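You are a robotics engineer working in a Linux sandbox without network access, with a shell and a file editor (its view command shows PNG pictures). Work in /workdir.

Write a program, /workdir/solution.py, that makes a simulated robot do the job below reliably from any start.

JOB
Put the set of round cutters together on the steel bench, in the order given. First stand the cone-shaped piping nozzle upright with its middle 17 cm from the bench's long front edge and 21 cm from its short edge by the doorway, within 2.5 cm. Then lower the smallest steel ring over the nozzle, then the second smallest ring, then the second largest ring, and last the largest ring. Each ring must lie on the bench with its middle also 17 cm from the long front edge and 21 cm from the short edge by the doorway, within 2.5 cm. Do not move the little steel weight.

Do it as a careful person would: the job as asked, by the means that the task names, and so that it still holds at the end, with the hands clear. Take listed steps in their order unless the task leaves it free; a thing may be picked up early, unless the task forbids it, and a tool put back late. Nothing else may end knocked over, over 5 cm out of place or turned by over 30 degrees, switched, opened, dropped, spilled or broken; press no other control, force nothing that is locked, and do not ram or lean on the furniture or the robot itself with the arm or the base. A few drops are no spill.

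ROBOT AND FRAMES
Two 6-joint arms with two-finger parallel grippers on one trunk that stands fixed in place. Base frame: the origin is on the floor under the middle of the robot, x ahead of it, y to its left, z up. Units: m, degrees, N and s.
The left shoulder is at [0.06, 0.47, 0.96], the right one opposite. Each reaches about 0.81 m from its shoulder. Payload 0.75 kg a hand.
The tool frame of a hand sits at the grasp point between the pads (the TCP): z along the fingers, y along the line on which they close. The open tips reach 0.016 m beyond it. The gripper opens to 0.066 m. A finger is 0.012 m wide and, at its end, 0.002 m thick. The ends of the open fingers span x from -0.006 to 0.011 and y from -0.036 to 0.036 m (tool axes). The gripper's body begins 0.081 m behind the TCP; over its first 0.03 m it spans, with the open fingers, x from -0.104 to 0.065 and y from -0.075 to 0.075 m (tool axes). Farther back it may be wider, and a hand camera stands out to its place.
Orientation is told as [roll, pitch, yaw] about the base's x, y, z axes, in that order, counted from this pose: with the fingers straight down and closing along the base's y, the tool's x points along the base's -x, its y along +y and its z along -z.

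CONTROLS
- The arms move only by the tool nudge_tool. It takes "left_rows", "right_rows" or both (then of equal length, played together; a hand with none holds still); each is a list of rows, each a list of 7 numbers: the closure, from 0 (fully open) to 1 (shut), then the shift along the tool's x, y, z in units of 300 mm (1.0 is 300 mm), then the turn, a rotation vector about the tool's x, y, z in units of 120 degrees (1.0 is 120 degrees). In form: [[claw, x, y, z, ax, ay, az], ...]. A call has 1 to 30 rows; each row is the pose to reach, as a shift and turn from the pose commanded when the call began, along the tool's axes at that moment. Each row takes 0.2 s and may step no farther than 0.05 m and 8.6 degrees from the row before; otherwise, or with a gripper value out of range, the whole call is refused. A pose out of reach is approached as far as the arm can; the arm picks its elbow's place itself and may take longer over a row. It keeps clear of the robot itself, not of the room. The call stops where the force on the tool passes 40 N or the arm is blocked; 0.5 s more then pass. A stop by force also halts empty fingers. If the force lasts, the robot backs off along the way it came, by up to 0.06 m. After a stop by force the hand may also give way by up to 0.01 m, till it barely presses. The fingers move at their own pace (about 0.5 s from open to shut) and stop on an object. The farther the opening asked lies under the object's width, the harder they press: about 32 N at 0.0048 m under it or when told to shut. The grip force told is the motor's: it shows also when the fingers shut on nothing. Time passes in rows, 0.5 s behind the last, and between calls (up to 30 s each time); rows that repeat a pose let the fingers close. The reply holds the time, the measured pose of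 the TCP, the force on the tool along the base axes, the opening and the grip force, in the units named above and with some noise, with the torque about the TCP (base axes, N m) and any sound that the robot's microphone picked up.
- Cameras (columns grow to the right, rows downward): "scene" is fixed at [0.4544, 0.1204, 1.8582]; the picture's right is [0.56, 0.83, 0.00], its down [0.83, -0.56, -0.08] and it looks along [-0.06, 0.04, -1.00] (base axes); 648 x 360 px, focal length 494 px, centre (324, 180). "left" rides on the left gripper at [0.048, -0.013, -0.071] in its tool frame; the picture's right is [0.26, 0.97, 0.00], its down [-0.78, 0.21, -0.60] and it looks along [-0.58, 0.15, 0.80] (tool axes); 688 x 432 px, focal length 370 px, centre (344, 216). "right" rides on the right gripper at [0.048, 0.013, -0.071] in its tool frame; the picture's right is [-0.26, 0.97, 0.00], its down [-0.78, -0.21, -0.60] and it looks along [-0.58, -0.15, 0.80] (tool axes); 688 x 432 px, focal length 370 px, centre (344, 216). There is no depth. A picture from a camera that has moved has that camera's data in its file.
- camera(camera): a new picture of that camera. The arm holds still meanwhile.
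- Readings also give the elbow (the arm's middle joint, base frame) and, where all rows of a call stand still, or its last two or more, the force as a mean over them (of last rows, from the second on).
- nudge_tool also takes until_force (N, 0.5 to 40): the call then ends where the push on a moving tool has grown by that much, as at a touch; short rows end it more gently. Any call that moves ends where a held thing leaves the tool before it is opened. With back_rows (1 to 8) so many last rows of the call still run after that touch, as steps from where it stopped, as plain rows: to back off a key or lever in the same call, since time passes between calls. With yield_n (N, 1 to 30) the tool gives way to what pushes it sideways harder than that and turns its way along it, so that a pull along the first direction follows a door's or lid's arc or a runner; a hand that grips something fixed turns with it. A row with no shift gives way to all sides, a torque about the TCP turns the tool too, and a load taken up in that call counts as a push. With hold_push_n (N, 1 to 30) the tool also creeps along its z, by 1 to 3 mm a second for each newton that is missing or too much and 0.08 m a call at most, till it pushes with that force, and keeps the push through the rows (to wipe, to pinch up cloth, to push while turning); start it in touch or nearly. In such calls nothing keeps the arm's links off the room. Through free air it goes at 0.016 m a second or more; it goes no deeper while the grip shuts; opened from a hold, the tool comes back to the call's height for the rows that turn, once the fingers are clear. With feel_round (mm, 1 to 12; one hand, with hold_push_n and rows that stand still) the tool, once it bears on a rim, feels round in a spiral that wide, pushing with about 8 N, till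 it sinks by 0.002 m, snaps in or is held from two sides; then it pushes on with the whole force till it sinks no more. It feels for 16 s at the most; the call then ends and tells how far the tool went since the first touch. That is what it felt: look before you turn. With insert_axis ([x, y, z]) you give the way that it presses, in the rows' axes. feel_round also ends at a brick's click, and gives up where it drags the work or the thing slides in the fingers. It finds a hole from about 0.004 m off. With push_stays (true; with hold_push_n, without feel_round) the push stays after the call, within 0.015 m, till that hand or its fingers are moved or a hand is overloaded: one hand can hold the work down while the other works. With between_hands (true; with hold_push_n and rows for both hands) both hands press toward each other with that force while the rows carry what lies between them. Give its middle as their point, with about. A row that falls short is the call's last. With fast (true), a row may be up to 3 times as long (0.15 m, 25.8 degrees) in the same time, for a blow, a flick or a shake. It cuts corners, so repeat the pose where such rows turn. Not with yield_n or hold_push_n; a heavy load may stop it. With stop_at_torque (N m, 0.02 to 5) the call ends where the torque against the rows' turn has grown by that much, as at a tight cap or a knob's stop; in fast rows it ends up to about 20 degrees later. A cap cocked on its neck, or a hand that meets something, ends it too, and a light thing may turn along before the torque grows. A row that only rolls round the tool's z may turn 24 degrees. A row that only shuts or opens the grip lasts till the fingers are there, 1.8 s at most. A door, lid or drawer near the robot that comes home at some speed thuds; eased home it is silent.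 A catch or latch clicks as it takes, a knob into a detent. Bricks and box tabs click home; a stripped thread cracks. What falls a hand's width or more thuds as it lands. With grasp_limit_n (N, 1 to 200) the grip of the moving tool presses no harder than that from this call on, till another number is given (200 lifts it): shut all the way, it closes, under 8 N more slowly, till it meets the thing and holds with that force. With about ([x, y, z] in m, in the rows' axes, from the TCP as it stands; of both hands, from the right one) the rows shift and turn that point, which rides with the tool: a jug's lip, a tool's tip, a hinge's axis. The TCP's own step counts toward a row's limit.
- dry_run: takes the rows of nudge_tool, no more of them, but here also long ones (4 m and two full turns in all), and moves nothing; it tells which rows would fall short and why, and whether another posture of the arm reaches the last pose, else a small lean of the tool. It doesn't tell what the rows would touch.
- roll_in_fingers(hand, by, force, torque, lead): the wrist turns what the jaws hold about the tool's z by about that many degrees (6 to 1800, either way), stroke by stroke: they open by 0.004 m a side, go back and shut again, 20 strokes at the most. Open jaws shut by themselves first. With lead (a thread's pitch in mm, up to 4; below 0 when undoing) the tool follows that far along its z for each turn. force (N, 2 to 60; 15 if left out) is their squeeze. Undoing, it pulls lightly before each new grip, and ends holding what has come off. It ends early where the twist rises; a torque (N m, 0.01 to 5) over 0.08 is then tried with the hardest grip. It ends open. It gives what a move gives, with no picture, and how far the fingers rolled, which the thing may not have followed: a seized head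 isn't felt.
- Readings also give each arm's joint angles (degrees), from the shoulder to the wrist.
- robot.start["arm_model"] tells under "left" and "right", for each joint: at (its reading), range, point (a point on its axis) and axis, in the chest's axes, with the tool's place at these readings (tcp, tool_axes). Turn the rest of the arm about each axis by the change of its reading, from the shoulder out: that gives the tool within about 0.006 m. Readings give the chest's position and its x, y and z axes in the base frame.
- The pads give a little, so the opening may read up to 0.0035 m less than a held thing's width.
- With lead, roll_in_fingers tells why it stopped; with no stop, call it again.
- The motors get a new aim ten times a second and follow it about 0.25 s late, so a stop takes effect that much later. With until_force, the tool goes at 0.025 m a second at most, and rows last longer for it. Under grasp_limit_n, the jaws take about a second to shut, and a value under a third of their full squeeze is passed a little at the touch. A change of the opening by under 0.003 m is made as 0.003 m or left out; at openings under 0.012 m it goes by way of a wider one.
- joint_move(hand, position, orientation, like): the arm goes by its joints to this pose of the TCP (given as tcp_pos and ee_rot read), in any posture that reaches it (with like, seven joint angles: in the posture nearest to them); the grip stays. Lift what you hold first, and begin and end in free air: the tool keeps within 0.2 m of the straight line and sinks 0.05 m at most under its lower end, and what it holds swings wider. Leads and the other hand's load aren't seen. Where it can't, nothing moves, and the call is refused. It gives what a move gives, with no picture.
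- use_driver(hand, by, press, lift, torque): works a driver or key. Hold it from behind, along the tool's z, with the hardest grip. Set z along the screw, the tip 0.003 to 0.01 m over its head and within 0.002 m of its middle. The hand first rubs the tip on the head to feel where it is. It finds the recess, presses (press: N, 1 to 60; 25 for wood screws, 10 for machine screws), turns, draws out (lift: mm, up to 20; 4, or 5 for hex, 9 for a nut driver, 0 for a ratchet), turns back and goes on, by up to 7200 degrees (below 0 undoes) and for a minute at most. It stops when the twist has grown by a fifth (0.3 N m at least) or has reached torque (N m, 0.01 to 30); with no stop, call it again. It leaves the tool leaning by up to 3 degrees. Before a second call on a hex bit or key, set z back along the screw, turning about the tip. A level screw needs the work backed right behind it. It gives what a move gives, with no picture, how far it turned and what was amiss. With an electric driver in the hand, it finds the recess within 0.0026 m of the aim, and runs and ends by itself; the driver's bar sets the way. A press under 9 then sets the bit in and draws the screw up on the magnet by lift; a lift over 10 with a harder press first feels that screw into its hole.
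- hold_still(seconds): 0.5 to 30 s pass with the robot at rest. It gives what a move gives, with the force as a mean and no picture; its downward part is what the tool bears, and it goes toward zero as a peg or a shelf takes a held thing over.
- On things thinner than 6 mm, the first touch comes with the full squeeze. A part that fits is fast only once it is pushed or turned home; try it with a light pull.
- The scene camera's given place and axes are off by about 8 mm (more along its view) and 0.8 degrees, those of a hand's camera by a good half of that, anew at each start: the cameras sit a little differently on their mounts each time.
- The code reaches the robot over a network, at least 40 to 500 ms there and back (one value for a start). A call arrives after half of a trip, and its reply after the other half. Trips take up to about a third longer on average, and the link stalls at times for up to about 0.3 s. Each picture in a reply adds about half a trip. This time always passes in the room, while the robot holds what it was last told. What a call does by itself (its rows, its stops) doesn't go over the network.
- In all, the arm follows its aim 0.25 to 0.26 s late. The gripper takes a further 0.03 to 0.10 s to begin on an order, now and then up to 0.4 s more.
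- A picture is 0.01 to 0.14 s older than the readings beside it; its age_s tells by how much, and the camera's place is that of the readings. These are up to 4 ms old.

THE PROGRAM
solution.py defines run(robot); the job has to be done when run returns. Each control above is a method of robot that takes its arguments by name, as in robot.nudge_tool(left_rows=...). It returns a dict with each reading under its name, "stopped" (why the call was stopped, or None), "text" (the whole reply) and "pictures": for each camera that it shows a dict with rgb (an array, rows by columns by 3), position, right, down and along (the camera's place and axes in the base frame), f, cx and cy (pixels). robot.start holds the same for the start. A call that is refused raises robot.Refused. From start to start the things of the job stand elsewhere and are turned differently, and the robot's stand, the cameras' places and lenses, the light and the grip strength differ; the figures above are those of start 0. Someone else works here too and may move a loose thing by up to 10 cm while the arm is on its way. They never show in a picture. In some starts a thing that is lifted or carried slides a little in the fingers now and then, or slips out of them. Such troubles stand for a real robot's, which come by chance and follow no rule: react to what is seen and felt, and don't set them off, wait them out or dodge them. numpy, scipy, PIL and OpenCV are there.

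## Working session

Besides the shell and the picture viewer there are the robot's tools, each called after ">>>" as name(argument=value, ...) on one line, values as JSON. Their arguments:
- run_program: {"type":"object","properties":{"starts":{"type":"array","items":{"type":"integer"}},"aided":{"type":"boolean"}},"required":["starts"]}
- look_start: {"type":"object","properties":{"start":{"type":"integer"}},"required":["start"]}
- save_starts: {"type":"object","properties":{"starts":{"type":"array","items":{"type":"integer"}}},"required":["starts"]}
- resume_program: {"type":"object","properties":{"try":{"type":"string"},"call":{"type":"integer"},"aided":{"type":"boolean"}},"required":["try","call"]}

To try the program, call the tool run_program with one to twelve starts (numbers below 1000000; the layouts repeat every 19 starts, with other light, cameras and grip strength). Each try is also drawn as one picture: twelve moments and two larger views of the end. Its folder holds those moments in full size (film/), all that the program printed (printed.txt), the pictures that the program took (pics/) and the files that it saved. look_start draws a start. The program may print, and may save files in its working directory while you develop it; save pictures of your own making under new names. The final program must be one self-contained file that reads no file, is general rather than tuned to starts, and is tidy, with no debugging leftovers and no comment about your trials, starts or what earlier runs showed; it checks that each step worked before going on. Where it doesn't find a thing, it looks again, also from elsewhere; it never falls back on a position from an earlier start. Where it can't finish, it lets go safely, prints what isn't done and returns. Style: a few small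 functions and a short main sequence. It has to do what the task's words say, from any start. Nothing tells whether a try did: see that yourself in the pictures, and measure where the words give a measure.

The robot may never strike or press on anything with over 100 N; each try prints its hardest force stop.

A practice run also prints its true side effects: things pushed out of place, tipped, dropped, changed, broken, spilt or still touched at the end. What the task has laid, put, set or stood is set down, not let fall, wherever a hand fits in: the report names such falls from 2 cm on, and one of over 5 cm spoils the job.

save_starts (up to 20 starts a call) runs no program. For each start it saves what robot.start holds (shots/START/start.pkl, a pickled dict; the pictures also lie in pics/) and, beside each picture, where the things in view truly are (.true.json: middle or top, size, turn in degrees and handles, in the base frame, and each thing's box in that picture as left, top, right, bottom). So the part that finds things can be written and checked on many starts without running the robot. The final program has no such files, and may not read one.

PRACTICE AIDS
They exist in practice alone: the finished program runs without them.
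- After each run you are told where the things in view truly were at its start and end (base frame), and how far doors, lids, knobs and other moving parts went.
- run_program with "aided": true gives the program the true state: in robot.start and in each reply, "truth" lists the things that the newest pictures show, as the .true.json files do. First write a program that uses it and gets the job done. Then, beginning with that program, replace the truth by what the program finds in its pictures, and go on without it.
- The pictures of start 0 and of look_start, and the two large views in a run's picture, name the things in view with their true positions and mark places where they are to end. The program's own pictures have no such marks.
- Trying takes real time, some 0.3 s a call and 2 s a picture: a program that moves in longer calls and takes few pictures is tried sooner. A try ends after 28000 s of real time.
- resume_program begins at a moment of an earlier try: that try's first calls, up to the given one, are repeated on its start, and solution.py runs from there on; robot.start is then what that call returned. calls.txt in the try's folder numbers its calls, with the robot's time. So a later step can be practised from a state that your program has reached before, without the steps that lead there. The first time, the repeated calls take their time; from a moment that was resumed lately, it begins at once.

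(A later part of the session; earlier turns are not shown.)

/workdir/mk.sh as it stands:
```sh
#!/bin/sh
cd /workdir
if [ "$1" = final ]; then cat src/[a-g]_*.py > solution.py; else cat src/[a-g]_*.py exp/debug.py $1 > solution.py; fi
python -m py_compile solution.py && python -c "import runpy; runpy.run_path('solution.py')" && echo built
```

>>> run_program(starts=[33,52,24,43])

```text
start 33: the program crashed; ended at 60 s after 18 calls; force stops 0; side effects: none; picture: runs/039_start33/film.png
truly, at the start (base frame, m): star piping nozzle middle [0.693, 0.102, 0.921], turned 112.0 degrees; pastry ring middle [0.662, -0.124, 0.915], turned -73.0 degrees; pastry ring middle [0.437, -0.015, 0.915], turned -164.0 degrees; pastry ring middle [0.42, -0.11, 0.915], turned -90.0 degrees; pastry ring middle [0.33, -0.067, 0.915], turned 5.0 degrees; bench scraper middle [0.481, -0.216, 0.911], turned -100.0 degrees; dome bonbon mould middle [0.49, -0.42, 0.912], turned 180.0 degrees; mixing bowl middle [0.69, -0.27, 0.938], turned 180.0 degrees
truly, at the end (base frame, m): star piping nozzle middle [0.607, 0.074, 0.921], turned 114.0 degrees; main bench top [1.07, -0.25, 0.9], turned -90.0 degrees; pastry ring middle [0.662, -0.124, 0.915], turned -73.0 degrees; pastry ring middle [0.437, -0.015, 0.915], turned -164.0 degrees; pastry ring middle [0.42, -0.11, 0.915], turned -90.0 degrees; pastry ring middle [0.33, -0.067, 0.915], turned 5.0 degrees; test weight middle [0.75, -0.04, 0.913], turned -90.0 degrees; pastry brush middle [0.38, -0.583, 1.325], turned 90.0 degrees; dome bonbon mould middle [0.49, -0.42, 0.912], turned 180.0 degrees; bench scraper middle [0.481, -0.216, 0.911], turned -100.0 degrees; rubber spatula middle [0.557,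 -0.569, 0.906], turned -176.0 degrees; turner middle [0.58, -0.583, 1.266], turned 90.0 degrees; mixing bowl middle [0.69, -0.27, 0.938], turned 180.0 degrees
#5 SETUP nozzle [741.5  80.3 900. ] 78.44390495129126 65
#14 Trouble: the nozzle is no longer where it was
#18 real 210 pics 4
Traceback (most recent call last):
  File "solution.py", line 1389, in run
    try: _run(R())
         ~~~~^^^^^
  File "solution.py", line 1307, in run
    attempt(robot, job.step)
    ~~~~~~~^^^^^^^^^^^^^^^^^
  File "solution.py", line 1299, in attempt
    action()
    ~~~~~~^^
  File "solution.py", line 1405, in step
    print('SETUP',shape.name,end.place*1000,plan.strain,plan.tilt)
                                                        ^^^^^^^^^
AttributeError: 'Plan' object has no attribute 'tilt'

start 52: the program ran to its end; ended at 251 s after 46 calls; force stops 0; side effects: nozzle tipped; nozzle was dropped, not set down; star piping nozzle was let fall 5 cm into its place; picture: runs/039_start52/film.png
truly, at the start (base frame, m): star piping nozzle middle [0.693, 0.102, 0.921], turned 112.0 degrees; main bench top [1.07, -0.25, 0.9], turned -90.0 degrees; pastry ring middle [0.662, -0.124, 0.915], turned -73.0 degrees; pastry ring middle [0.437, -0.015, 0.915], turned -164.0 degrees; pastry ring middle [0.42, -0.11, 0.915], turned -90.0 degrees; pastry ring middle [0.33, -0.067, 0.915], turned 5.0 degrees; bench scraper middle [0.481, -0.216, 0.911], turned -100.0 degrees; dome bonbon mould middle [0.49, -0.42, 0.912], turned 180.0 degrees; mixing bowl middle [0.69, -0.27, 0.938], turned 180.0 degrees
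truly, at the end (base frame, m): star piping nozzle middle [0.754, 0.119, 0.907], turned 108.0 degrees; main bench top [1.07, -0.25, 0.9], turned -90.0 degrees; pastry ring middle [0.662, -0.124, 0.915], turned -73.0 degrees; pastry ring middle [0.437, -0.015, 0.915], turned -164.0 degrees; pastry ring middle [0.42, -0.11, 0.915], turned -90.0 degrees; pastry ring middle [0.33, -0.067, 0.915], turned 5.0 degrees; dome bonbon mould middle [0.49, -0.42, 0.912], turned 180.0 degrees; bench scraper middle [0.481, -0.216, 0.911], turned -100.0 degrees; rubber spatula middle [0.557, -0.569, 0.906], turned -176.0 degrees
#3 PLAN nozzle l +55/0 s13.6
#15 Trouble: the left arm stopped in row 6 (left hand): the held thing left the tool; the commanded pose is now the measured one
#18 PLAN nozzle l +65/0 s88.8
#20 PLAN nozzle l +60/0 s22.7
#22 Trouble: the nozzle is out of reach
#24 Trouble: the nozzle is out of reach
#25 Trouble: the nozzle is out of reach
#26 PLAN nozzle l +55/0 s13.7
#28 Trouble: the nozzle is out of reach
#30 Trouble: the nozzle is out of reach
#31 Trouble: the nozzle is out of reach
#32 PLAN nozzle l +40/0 s10.9
#34 Trouble: the nozzle is out of reach
#36 Trouble: the nozzle is out of reach
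#37 Trouble: the nozzle is out of reach
#38 Trouble: the nozzle is out of reach
#39 PLAN nozzle r +55/0 s7.1
#43 Trouble: the nozzle is not where it seemed to be
#45 Trouble: the nozzle is out of reach
#46 Trouble: the nozzle is out of reach
#46 Not done. Not seen in place: nozzle, 44 mm ring, 54 mm ring, 64 mm ring, 74 mm ring.
#46 real 867 pics 8

start 24: the program crashed; ended at 23 s after 5 calls; force stops 0; side effects: none; picture: runs/039_start24/film.png
truly, at the start (base frame, m): star piping nozzle middle [0.685, 0.11, 0.921], turned 120.0 degrees; pastry ring middle [0.636, -0.023, 0.915], turned 1.0 degrees; pastry ring middle [0.484, -0.066, 0.915], turned 164.0 degrees; pastry ring middle [0.528, -0.146, 0.915], turned -45.0 degrees; pastry ring middle [0.44, -0.15, 0.915], turned -45.0 degrees; bench scraper middle [0.646, -0.178, 0.911], turned -55.0 degrees
truly, at the end (base frame, m): star piping nozzle middle [0.685, 0.11, 0.921], turned 120.0 degrees; pastry ring middle [0.636, -0.023, 0.915], turned 1.0 degrees; pastry ring middle [0.484, -0.066, 0.915], turned 164.0 degrees; pastry ring middle [0.528, -0.146, 0.915], turned -45.0 degrees; pastry ring middle [0.44, -0.15, 0.915], turned -45.0 degrees; test weight middle [0.712, 0.136, 0.913], turned -45.0 degrees; mixing bowl middle [0.832, -0.069, 0.938], turned -135.0 degrees; bench scraper middle [0.646, -0.178, 0.911], turned -55.0 degrees; chocolate jug middle [0.958, 0.09, 0.955], turned 36.0 degrees
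#5 real 91 pics 1
Traceback (most recent call last):
  File "solution.py", line 1389, in run
    try: _run(R())
         ~~~~^^^^^
  File "solution.py", line 1307, in run
    attempt(robot, job.step)
    ~~~~~~~^^^^^^^^^^^^^^^^^
  File "solution.py", line 1299, in attempt
    action()
    ~~~~~~^^
  File "solution.py", line 1405, in step
    print('SETUP',shape.name,end.place*1000,plan.strain,plan.tilt)
                                                        ^^^^^^^^^
AttributeError: 'Plan' object has no attribute 'tilt'

start 43: the program ran to its end; ended at 1166 s after 198 calls; force stops 0; side effects: ring tipped; picture: runs/039_start43/film.png
truly, at the start (base frame, m): star piping nozzle middle [0.685, 0.11, 0.921], turned 120.0 degrees; main bench top [1.145, 0.156, 0.9], turned -45.0 degrees; pastry ring middle [0.636, -0.022, 0.915], turned 1.0 degrees; pastry ring middle [0.484, -0.066, 0.915], turned 164.0 degrees; pastry ring middle [0.528, -0.146, 0.915], turned -45.0 degrees; pastry ring middle [0.44, -0.15, 0.915], turned -45.0 degrees; bench scraper middle [0.646, -0.178, 0.911], turned -55.0 degrees
truly, at the end (base frame, m): star piping nozzle middle [0.592, -0.085, 0.921], turned 110.0 degrees; main bench top [1.145, 0.156, 0.9], turned -45.0 degrees; pastry ring middle [0.657, -0.016, 0.921], turned 86.0 degrees; pastry ring middle [0.484, -0.066, 0.915], turned 164.0 degrees; pastry ring middle [0.528, -0.146, 0.915], turned -45.0 degrees; pastry ring middle [0.44, -0.15, 0.915], turned -45.0 degrees
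#3 PLAN nozzle l +55/0 s6.5 ASIDE
#12 Trouble: the nozzle is no longer where it was
#14 PLAN nozzle l +55/0 s6.2 ASIDE
#36 PLAN nozzle r +40/0 s2.5
#59 SETUP 44 mm ring [700.9 -16.7 900. ] 66.61040530149813 65
#68 Trouble: the 44 mm ring is no longer where it was
#72 SETUP 44 mm ring [701.9 -18.  900. ] 67.32908342501837 65
#91 SETUP done
#93 PLAN 44 mm  r -35/0 s3.6
#98 PLAN 44 mm  r +85/0 s5.3 ASIDE lean 72>72
#101 PLAN 44 mm  r +80/0 s2.3 ASIDE lean 69>69
#112 Trouble: the 44 mm ring is no longer where it was
#114 PLAN 44 mm  r +60/0 s10.4 ASIDE lean 58>0
#118 PLAN 44 mm  r -80/0 s1.9 ASIDE lean 66>66
#123 Trouble: the 44 mm ring is not where it seemed to be
#126 PLAN 44 mm  r -80/0 s1.9 ASIDE lean 66>66
#129 PLAN 44 mm  r +110/0 s2.4 ASIDE lean 89>89
#134 Trouble: the 44 mm ring is not where it seemed to be
#136 PLAN 44 mm  r +110/0 s2.4 ASIDE lean 89>89
#140 Trouble: the 44 mm ring is not where it seemed to be
#142 PLAN 44 mm  r -35/0 s4.1
#147 PLAN 44 mm  r -90/0 s6.0 ASIDE lean 73>73
#149 PLAN 44 mm  r +90/0 s9.6 ASIDE lean 83>83
#153 Trouble: the 44 mm ring is not where it seemed to be
#155 PLAN 44 mm  r +90/0 s9.6 ASIDE lean 83>83
#159 Trouble: the 44 mm ring is not where it seemed to be
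#161 PLAN 44 mm  r -30/0 s13.0
#165 Trouble: the 44 mm ring is not where it seemed to be
#167 PLAN 44 mm  r -30/0 s10.1
#169 PLAN 44 mm  r -75/0 s1.4 ASIDE lean 87>87
#173 Trouble: the 44 mm ring is not where it seemed to be
#175 PLAN 44 mm  r -85/0 s0.9 ASIDE lean 87>87
#179 Trouble: the 44 mm ring is not where it seemed to be
#181 Trouble: the 44 mm ring is out of reach
#182 PLAN 44 mm  r -35/0 s4.3
#187 PLAN 44 mm  r +90/0 s6.7 ASIDE lean 80>80
#191 Trouble: the 44 mm ring is not where it seemed to be
#193 PLAN 44 mm  r +90/0 s6.7 ASIDE lean 80>80
#197 Trouble: the 44 mm ring is not where it seemed to be
#198 Not done. Not seen in place: nozzle, 44 mm ring, 54 mm ring, 64 mm ring, 74 mm ring.
#198 real 4046 pics 50
```

```bash
cd /workdir && ./mk.sh final && cp old/final_037.py solution.py && sed -n 1,45p runs/039_start52/log.txt | cut -c1-200; echo; grep -n "SETUP\|Trouble\|PLAN" runs/039_start43/log.txt | head -12
```

```text
built
   joint_move left None [5.6, -32.1, 0.0, 114.2, 0.1, 98.9, -0.2]
   joint_move right None [6.0, -32.4, 0.0, 114.4, 0.0, 98.6, 0.1]
SURVEY goal [520.9 -28.8] nest off [0. 0.] {'74': [340, -74], '54': [448, -22], '44': [672, -134], '64': [430, -120]} [[704, 94], [762, -50]] t 42 call 3
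PLAN nozzle l +55/0 s13.6
    [704.  94. 900.] [520.9 -28.8] offset [0. 0. 0.] twist [0. 0. 0.]
 #4 l inspect z85 err [-1.  -4.2 -6.7] 0.7 F [-20   1  -1] o66.0
   pic0 nozzle sup 0.62 share 1.00 d [ 11.2  -0.  -10.8] [  0.1  -0.2 -29.7] lean 0 inspect
   pic0 nozzle sup 0.61 share 1.00 d [ 0.3 -0.3 -0.2] [-0.2  0.2 -0.4] lean 0 is_false_nozzle
   pic0 weight sup 0.36 share 1.00 d [12.3 -5.3  6.6] [-0.2  0.3 -0. ] lean 0 is_false_nozzle
   pic0 44 mm ring sup 0.37 share 1.00 d [ 15.7 -27.6  46. ] [ 3.9 -1.1  0. ] lean 4 is_false_nozzle
   pic0 54 mm ring sup 0.33 share 1.00 d [  4.6 -14.6  47.5] [ 1.5  0.7 -0. ] lean 2 is_false_nozzle
   pic0 64 mm ring sup 0.45 share 0.92 d [-22.  -22.5  48.8] [-1.2 -2.4  0. ] lean 3 is_false_nozzle
   pic0 74 mm ring sup 0.43 share 1.00 d [ 6.2 -9.2 55.8] [ 5.   2.7 -0. ] lean 6 is_false_nozzle
 #7 l take z43 err [-1.6 -0.7  0. ] 0.4 F [-22  -1   1] o42.0
 #8 l take z35 err [ 0.3  0.1 -0.7] 0.2 F [-24  -2   0] o42.0
   pic1 nozzle sup 0.62 share 1.00 d [-5.1 -0.5  8.5] [-0.5 -0.3 -3.3] lean 1 <lambda>
   pic1 nozzle sup 0.64 share 1.00 d [-2.5 -0.5  5.6] [0.6 0.  0.5] lean 1 <lambda>
   pic1 nozzle sup 0.64 share 1.00 d [-2.5 -0.5  5.6] [0.6 0.  0.5] lean 1 sight_again
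 #10 l take z27 err [-0.7  1.  -1.5] 0.2 F [-21   0   0] o42.0
   STOP in move stopped in row 6 (left hand): the held thing left the tool; the commanded pose is now the measured one [16.3 -9.2  3.6]
 #14 l let_go z99 err [ 0.5  0.3 -3. ] 0.3 F [28 -1  0] o42.4
Trouble: the left arm stopped in row 6 (left hand): the held thing left the tool; the commanded pose is now the measured one
 #16 l park z190 err [-4.6  0.4  2. ] 1.8 F [ 9 -2  5] o66.0
   joint_move left None [5.6, -33.6, 0.0, 115.3, 0.3, 98.7, -0.4]
SURVEY goal [520.9 -28.8] nest off [0. 0.] {'74': [340, -74], '54': [448, -22], '44': [672, -132], '64': [430, -120]} [[752, 104], [762, -50]] t 229 call 18
PLAN nozzle l +65/0 s88.8
    [752. 104. 900.] [520.9 -28.8] offset [ 10.8  -0.1 -11.1] twist [-0.1  0.2  0. ]
 #19 l inspect z74 err [-0.6 -2.8 -5.5] 0.7 F [-24   0   0] o66.0
   pic2 nozzle sup 0.56 share 0.85 d [ 8.9 59.1  2.8] [-8.5  2.7 19. ] lean 9 inspect
   pic2 nozzle sup 0.58 share 0.85 d [ 0.2 -0.1  0.4] [-0.6  0.8  1. ] lean 10 is_false_nozzle
   pic2 weight sup 0.44 share 1.00 d [11.3 16.2  7.3] [ 0.4  2.2 -0. ] lean 2 is_false_nozzle
   pic2 44 mm ring sup 0.55 share 1.00 d [13.8 27.9  3.9] [ 0.8 16.1  0. ] lean 16 is_false_nozzle
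   pic2 54 mm ring sup 0.49 share 1.00 d [ 9.7 33.1  3.5] [ 0.3 12.3  0. ] lean 12 is_false_nozzle
   pic2 64 mm ring sup 0.57 share 1.00 d [28.3 37.  -0.4] [ 1.  16.5  0. ] lean 17 is_false_nozzle
   pic2 74 mm ring sup 0.37 share 0.70 d [-19.1  45.1   4.7] [-0.2  0.6 -0. ] lean 1 is_false_nozzle
PLAN nozzle l +60/0 s22.7
    [762.5 174.4 900. ] [520.9 -28.8] offset [10.8 -0.1 -2.8] twist [8.2 3.1 0. ]
 #21 l inspect z82 err [-1.7  0.6  1.3] 0.2 F [-21  -1   0] o66.0
   pic3 nozzle sup 0.36 share 1.00 d [ 15.2  60.5 -21.6] [  1.3  -0.2 -14.6] lean 1 inspect
   pic3 nozzle sup 0.73 share 0.61 d [-28.4 -40.9 -12.4] [ 8.6 -0.4 14.4] lean 99 seek
   pic3 nozzle sup 0.75 share 0.59 d [-26.5 -35.2 -15.9] [  8.4   1.  -12.2] lean 98 seek
   pic3 nozzle sup 0.75 share 0.59 d [ 0.4 -0.4 -0.4] [-0.1 -0.1  0.1] lean 98 is_false_nozzle
   pic3 weight sup 0.52 share 0.49 d [-14.9  -0.4  -5. ] [-0.4 -0.7 -0. ] lean 1 is_false_nozzle
Trouble: the nozzle is out of reach
 #23 l park z190 err [-1.7 -1.6  1.5] 0.8 F [10  0  5] o66.0

4:PLAN nozzle l +55/0 s6.5 ASIDE
16:Trouble: the nozzle is no longer where it was
19:PLAN nozzle l +55/0 s6.2 ASIDE
44:PLAN nozzle r +40/0 s2.5
72:SETUP 44 mm ring [700.9 -16.7 900. ] 66.61040530149813 65
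81:Trouble: the 44 mm ring is no longer where it was
88:SETUP 44 mm ring [701.9 -18.  900. ] 67.32908342501837 65
107:SETUP done
110:PLAN 44 mm  r -35/0 s3.6
123:PLAN 44 mm  r +85/0 s5.3 ASIDE lean 72>72
129:PLAN 44 mm  r +80/0 s2.3 ASIDE lean 69>69
143:Trouble: the 44 mm ring is no longer where it was
```

View /workdir/runs/039_start52/film.png

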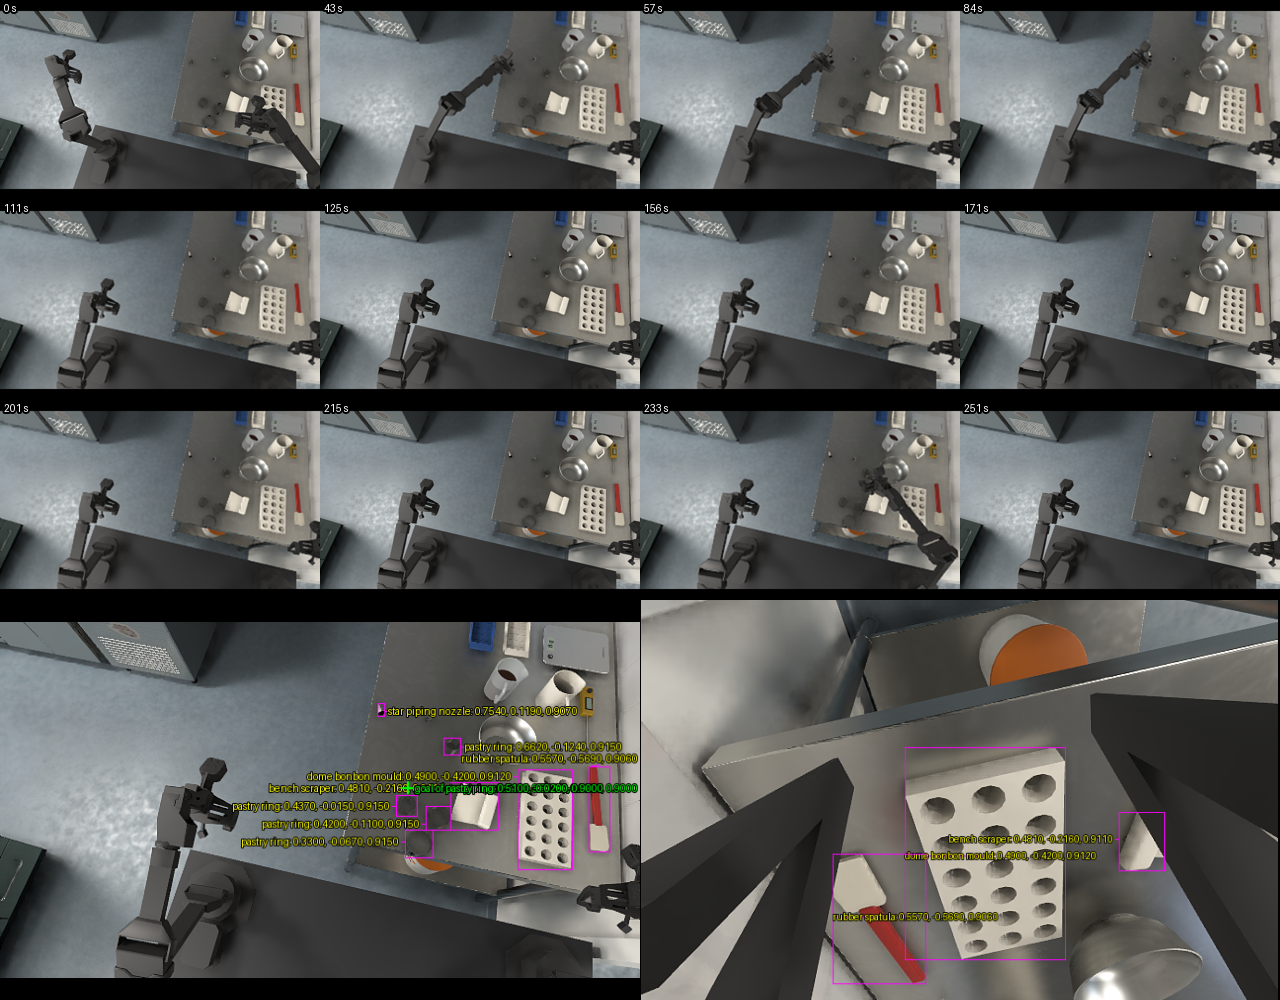

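```bash
cd /workdir; ls; wc -l src/*.py old/src9/*.py; diff -ru old/src9 src
```

```text
__pycache__
exp
fing.py
fing2.py
fing3.py
kin.py
lib0.py
m1.py
m2.py
meas.py
mk.sh
mont.py
offs.py
old
park.py
pics
runs
shots
solution.py
src
start0
t71.py
t71b.py
tf.py
tfar.py
tg.py
tg2.py
th.py
th2.py
tid.py
tid2.py
tj.py
tk.py
tk2.py
tl.py
tmv.py
tn.py
tn2.py
tp.py
tp2.py
tp3.py
tprof.py
tq.py
tr.py
tr2.py
truth.txt
ts.py
ts2.out
ts2.py
tsv.py
tv.py
tvis.py
tw.py
ty.py
util.py
vw.py
vz.py
   103 src/a_head.py
   270 src/b_vision.py
   191 src/c_arm.py
   208 src/d_scene.py
   137 src/e_plan.py
   404 src/f_job.py
   103 old/src9/a_head.py
   270 old/src9/b_vision.py
   184 old/src9/c_arm.py
   208 old/src9/d_scene.py
   125 old/src9/e_plan.py
   397 old/src9/f_job.py
  2600 total
diff -ru old/src9/c_arm.py src/c_arm.py
--- old/src9/c_arm.py	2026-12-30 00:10:13.341067995 +0000
+++ src/c_arm.py	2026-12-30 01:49:10.375580403 +0000
@@ -15,8 +15,9 @@
 
 
 def aloft(pose):
-    """The pose drawn back along the fingers till it is above all that stands on the bench."""
-    return pose @ Pose([0, 0, max(0, BENCH_Z + 0.125 - pose.place[2]) / min(pose.axes[2, 2], -0.3)])
+    """The pose raised above all that stands on the bench, and drawn back where the fingers lean."""
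+    back = unit(pose.axes[:, 2] * [-1, -1, 0]) * np.interp(lean(-pose.axes), (0, 32), (0, 0.6))
+    return pose.moved((UP + back) * max(0, BENCH_Z + 0.125 - pose.place[2]))
 
 
 class Arm:
@@ -58,9 +59,12 @@
     def twisted(self, pose, sense):
         return pose.moved(0, sense * yawed(self.heading(pose.place)) @ self.twist)
 
+    def to_wrist(self, pose):
+        return pose.place - self.HAND * pose.axes[:, 2] - self.shoulder
+
     def posture(self, pose):
         """The six joint angles for a pose, or for the nearest one that the arm stretches to."""
-        wrist = pose.place - self.HAND * pose.axes[:, 2] - self.shoulder
+        wrist = self.to_wrist(pose)
         far = np.linalg.norm(wrist)
         rise, raised, bent = np.degrees(np.arccos(np.clip(
             [wrist[2] / far, (far ** 2 + self.UPPER ** 2 - self.FORE ** 2) / (2 * far * self.UPPER),
@@ -76,15 +80,18 @@
         return elbow.place, wrist.place, wrist @ Pose(self.HAND * UP)
 
     def strain(self, *poses):
-        """How awkward the worst of these poses is for the arm; out of reach it is infinite."""
+        """How awkward the worst of these poses is for the arm; well out of reach it is infinite."""
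         worst = 0
         for pose in poses:
-            _, _, elbow, forearm, wrist, roll = self.posture(self.twisted(pose.moved(self.offset), -1))
-            ease = min(1, (elbow - 16) / 32, (140 - elbow) / 10, (90 - abs(forearm)) / 30,
+            told = self.twisted(pose.moved(self.offset), -1)
+            _, _, elbow, forearm, wrist, roll = self.posture(told)
+            stretch = np.linalg.norm(self.to_wrist(told)) - self.UPPER - self.FORE
+            ease = min(1, max(0, elbow - 16) / 32, (140 - elbow) / 10, (90 - abs(forearm)) / 30,
                        (120 - wrist) / 15, (wrist - 15) / 15, (168 - abs(roll)) / 6)
-            if ease < 0:
+            if ease < 0 or stretch > 0.014:
                 return np.inf
-            worst = max(worst, 6 * (1 - ease) ** 2 + (lean(-pose.axes) / 45) ** 2 + (forearm / 50) ** 2 + (roll / 400) ** 2)
+            turning = (lean(-pose.axes) / 45) ** 2 + (forearm / 50) ** 2 + (roll / 400) ** 2
+            worst = max(worst, 6 * (1 - ease) ** 2 + np.interp(stretch, (-0.006, -0.005, 0.014), (0, 10, 70)) + turning)
         return worst
 
     def send(self, aims, **options):
diff -ru old/src9/e_plan.py src/e_plan.py
--- old/src9/e_plan.py	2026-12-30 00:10:13.341087786 +0000
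+++ src/e_plan.py	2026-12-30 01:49:10.376186717 +0000
@@ -29,7 +29,8 @@
 
 
 def hover(place, axes):
-    """A tool pose from which the hand's camera sees a place on the bench well."""
+    """A tool pose, near these axes but not flat, from which the hand's camera sees a place on the bench well."""
+    axes = turn(righting(-axes) * (1 - 48 / max(48, lean(-axes)))) @ axes
     pose = Pose(place + 0.015 * UP, axes) @ Pose([0.03, 0, -0.09])
     return pose.moved(UP * max(0, place[2] + 0.085 - pose.place[2]))
 
@@ -38,29 +39,40 @@
     return np.array(Arm.BODY + [part for finger in Fingers.BOXES for part in Fingers(opening).both(finger)])
 
 
-def clearance(tool, parts, points):
-    """How near the hand comes to any of the points; the fingertips may come nearer to the bench than its body."""
-    local = tool.local(points)[:, None]
-    gaps = np.maximum(np.maximum(parts.min(1) - local, local - parts.max(1)), 0)
-    heights = tool.carry(parts)[..., 2].min(1) - BENCH_Z
-    return min(np.sqrt((gaps ** 2).sum(2).min()), heights[:len(Arm.BODY)].min() - 0.004, heights.min() + 0.012)
+def heights(tool, parts, floor):
+    """How high the hand's body and its fingers are over a floor."""
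+    lowest = tool.carry(parts)[..., 2].min(1) - floor
+    return lowest[:len(Arm.BODY)].min(), lowest[len(Arm.BODY):].min()
+
+
+def too_low(tool, parts, floor):
+    """How far the hand has to be raised to keep off a floor."""
+    body, fingers = heights(tool, parts, floor)
+    return max(0, 0.008 - body, 0.001 - fingers)
+
+
+def crowding(tool, parts, points):
+    """How awkwardly near the hand comes to the bench or, on its way in and out, to any of the points."""
+    local, (body, fingers) = tool.local(points)[:, None], heights(tool, parts, BENCH_Z)
+    gap = np.linalg.norm(np.maximum(np.maximum(parts.min(1) - 0.045 * UP - local, local - parts.max(1)), 0), axis=2).min()
+    return 12 * max(0, 1 - min(gap, body - 0.004, fingers + 0.012) / 0.016) ** 2 + 20 * (gap < 0.002)
 
 
 def stances(arms, shape, pose, things):
     """For each arm, tilt and side of the grip: the hand's ways to hold a thing at a pose, as (strain, spin, axes)."""
     points = np.vstack([other.skin(Pose(place)) for other, place in things if apart(place, pose.place) < 0.25] + [UP])
-    parts, place, floor = hand_parts(gape(shape)), below(shape.middle(pose)), shape.bottom(pose) - 0.006
+    parts, place, floor = hand_parts(gape(shape)), below(shape.middle(pose)), shape.bottom(pose)
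     leaning = Pose(pose.place, turn(-righting(pose.axes)))
     frames = [leaning @ Pose(np.zeros(3), yawed(bearing(pose.axes[:, 2]) + yaw)) for yaw in range(0, 360, 10)]
     ways = {}
     for tilt, side in itertools.product(range(-155, 156, 5), (1, -1) if is_wide(shape) else (0,)):
         grip = hold_of(shape, tilt, side).inverse()
         tools = [tool for tool in (frame @ grip for frame in frames)
-                 if tool.axes[2, 0] < 0.72 and tool.axes[2, 2] < -0.49 and tool.carry(parts)[..., 2].min() > floor]
+                 if tool.axes[2, 0] < 0.72 and tool.axes[2, 2] < -0.41 and too_low(tool, parts, floor) < 0.007]
         for arm, tool in itertools.product(arms, tools):
             strain = arm.strain(tool.moved(0.05 * UP), aloft(tool), aloft(hover(place, tool.axes)))
             if strain < np.inf:
-                strain += 12 * max(0, 1 - clearance(tool, parts, points) / 0.016) ** 2
+                strain += crowding(tool, parts, points)
                 ways.setdefault((arm, tilt, side), []).append((strain, arm.posture(tool) @ [1, 0, 0, 0, 0, -1], tool.axes))
     return {way: sorted(choices, key=lambda choice: choice[0])[:8] for way, choices in ways.items()}
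 
diff -ru old/src9/f_job.py src/f_job.py
--- old/src9/f_job.py	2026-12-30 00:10:13.341129821 +0000
+++ src/f_job.py	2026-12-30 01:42:05.333840552 +0000
@@ -19,6 +19,14 @@
     return seen.pose if plain and abs(seen.pose.place[2] - guess.place[2]) < 0.002 + 2 * doubt[1] else None
 
 
+def sight_again(view, shape, guess):
+    """Find a shape once more from close by; reflections on the nozzle may have made it seem smaller and farther off."""
+    if shape is NOZZLE:
+        nearer = guess.moved(0.01 * unit(view.camera.place - guess.place))
+        guess = max(guess, nearer, key=lambda pose: sighting(view, shape, pose, CLOSE).score)
+    return sight(view, shape, guess, CLOSE)
+
+
 def nested(shape):
     """A shape as it shows in the nest."""
     return shape if shape is NOZZLE else Nest([(shape, Pose(np.zeros(3)))])
@@ -124,8 +132,8 @@
     def __init__(self, plan, others):
         self.plan, self.arm, self.shape, self.axes = plan, plan.arm, plan.shape, plan.putting
         self.hold, self.origin, self.height = hold_of(plan.shape, plan.tilt, plan.side), None, self.OVER_RINGS
-        if any(other is NOZZLE and off_path(place, plan.start.place, plan.end.place) < plan.shape.radius + 0.02
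-               for other, place in others):
+        swath = plan.shape.radius + (0.13 if lean(-plan.taking) > 57 else 0.02)
+        if any(other is NOZZLE and off_path(place, plan.start.place, plan.end.place) < swath for other, place in others):
             self.height = self.OVER_TIP
 
     @property
@@ -137,10 +145,9 @@
         return holding(self.hold, pose.moved(height * UP), self.axes if axes is None else axes)
 
     def grasp(self, pose):
-        """The tool pose that grips the thing at a pose, with the fingertips off the bench."""
+        """The tool pose that grips the thing at a pose, with the hand off the bench."""
         tool = self.at(pose, 0, self.plan.taking)
-        room = tool.carry(hand_parts(gape(self.shape)))[..., 2].min() - self.shape.bottom(pose)
-        return tool.moved(UP * max(0, 0.001 - room))
+        return tool.moved(UP * too_low(tool, hand_parts(gape(self.shape)), self.shape.bottom(pose)))
 
     def take(self, pose):
         """Grip the thing that was seen at a pose, and lift it."""
@@ -148,7 +155,7 @@
         arm.grip(gape(shape))
         arm.travel(self.grasp(pose) @ Pose([0, 0, -0.045]))
         arm.settle(self.grasp(pose) @ Pose([0, 0, -0.03]), within=0.003)
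-        pose = sight(arm.look(), shape, pose, CLOSE)
+        pose = sight_again(arm.look(), shape, pose)
         if pose is None:
             raise Trouble(f'the {shape.name} is no longer where it was')
         arm.settle(self.grasp(pose), within=0.002)
@@ -231,7 +238,7 @@
             if self.thread(found[inner].moved(yawed(144 * count) @ [0.0004 * count, 0, inner.height]), found):
                 return None if is_wide(self.shape) else self.touch_down()
             turned = yawed((12, -12, 0)[count % 3]) @ self.plan.putting
-            self.axes = turned if self.arm.strain(self.at(found[inner], 0, turned)) < np.inf else self.plan.putting
+            self.axes = turned if self.arm.strain(self.at(found[inner], 0, turned)) < 10 else self.plan.putting
             self.arm.move(self.at(found[inner], self.OVER_TIP), pace=0.015)
         raise Trouble(f'the {self.shape.name} does not go over the {inner.name}')
 
```

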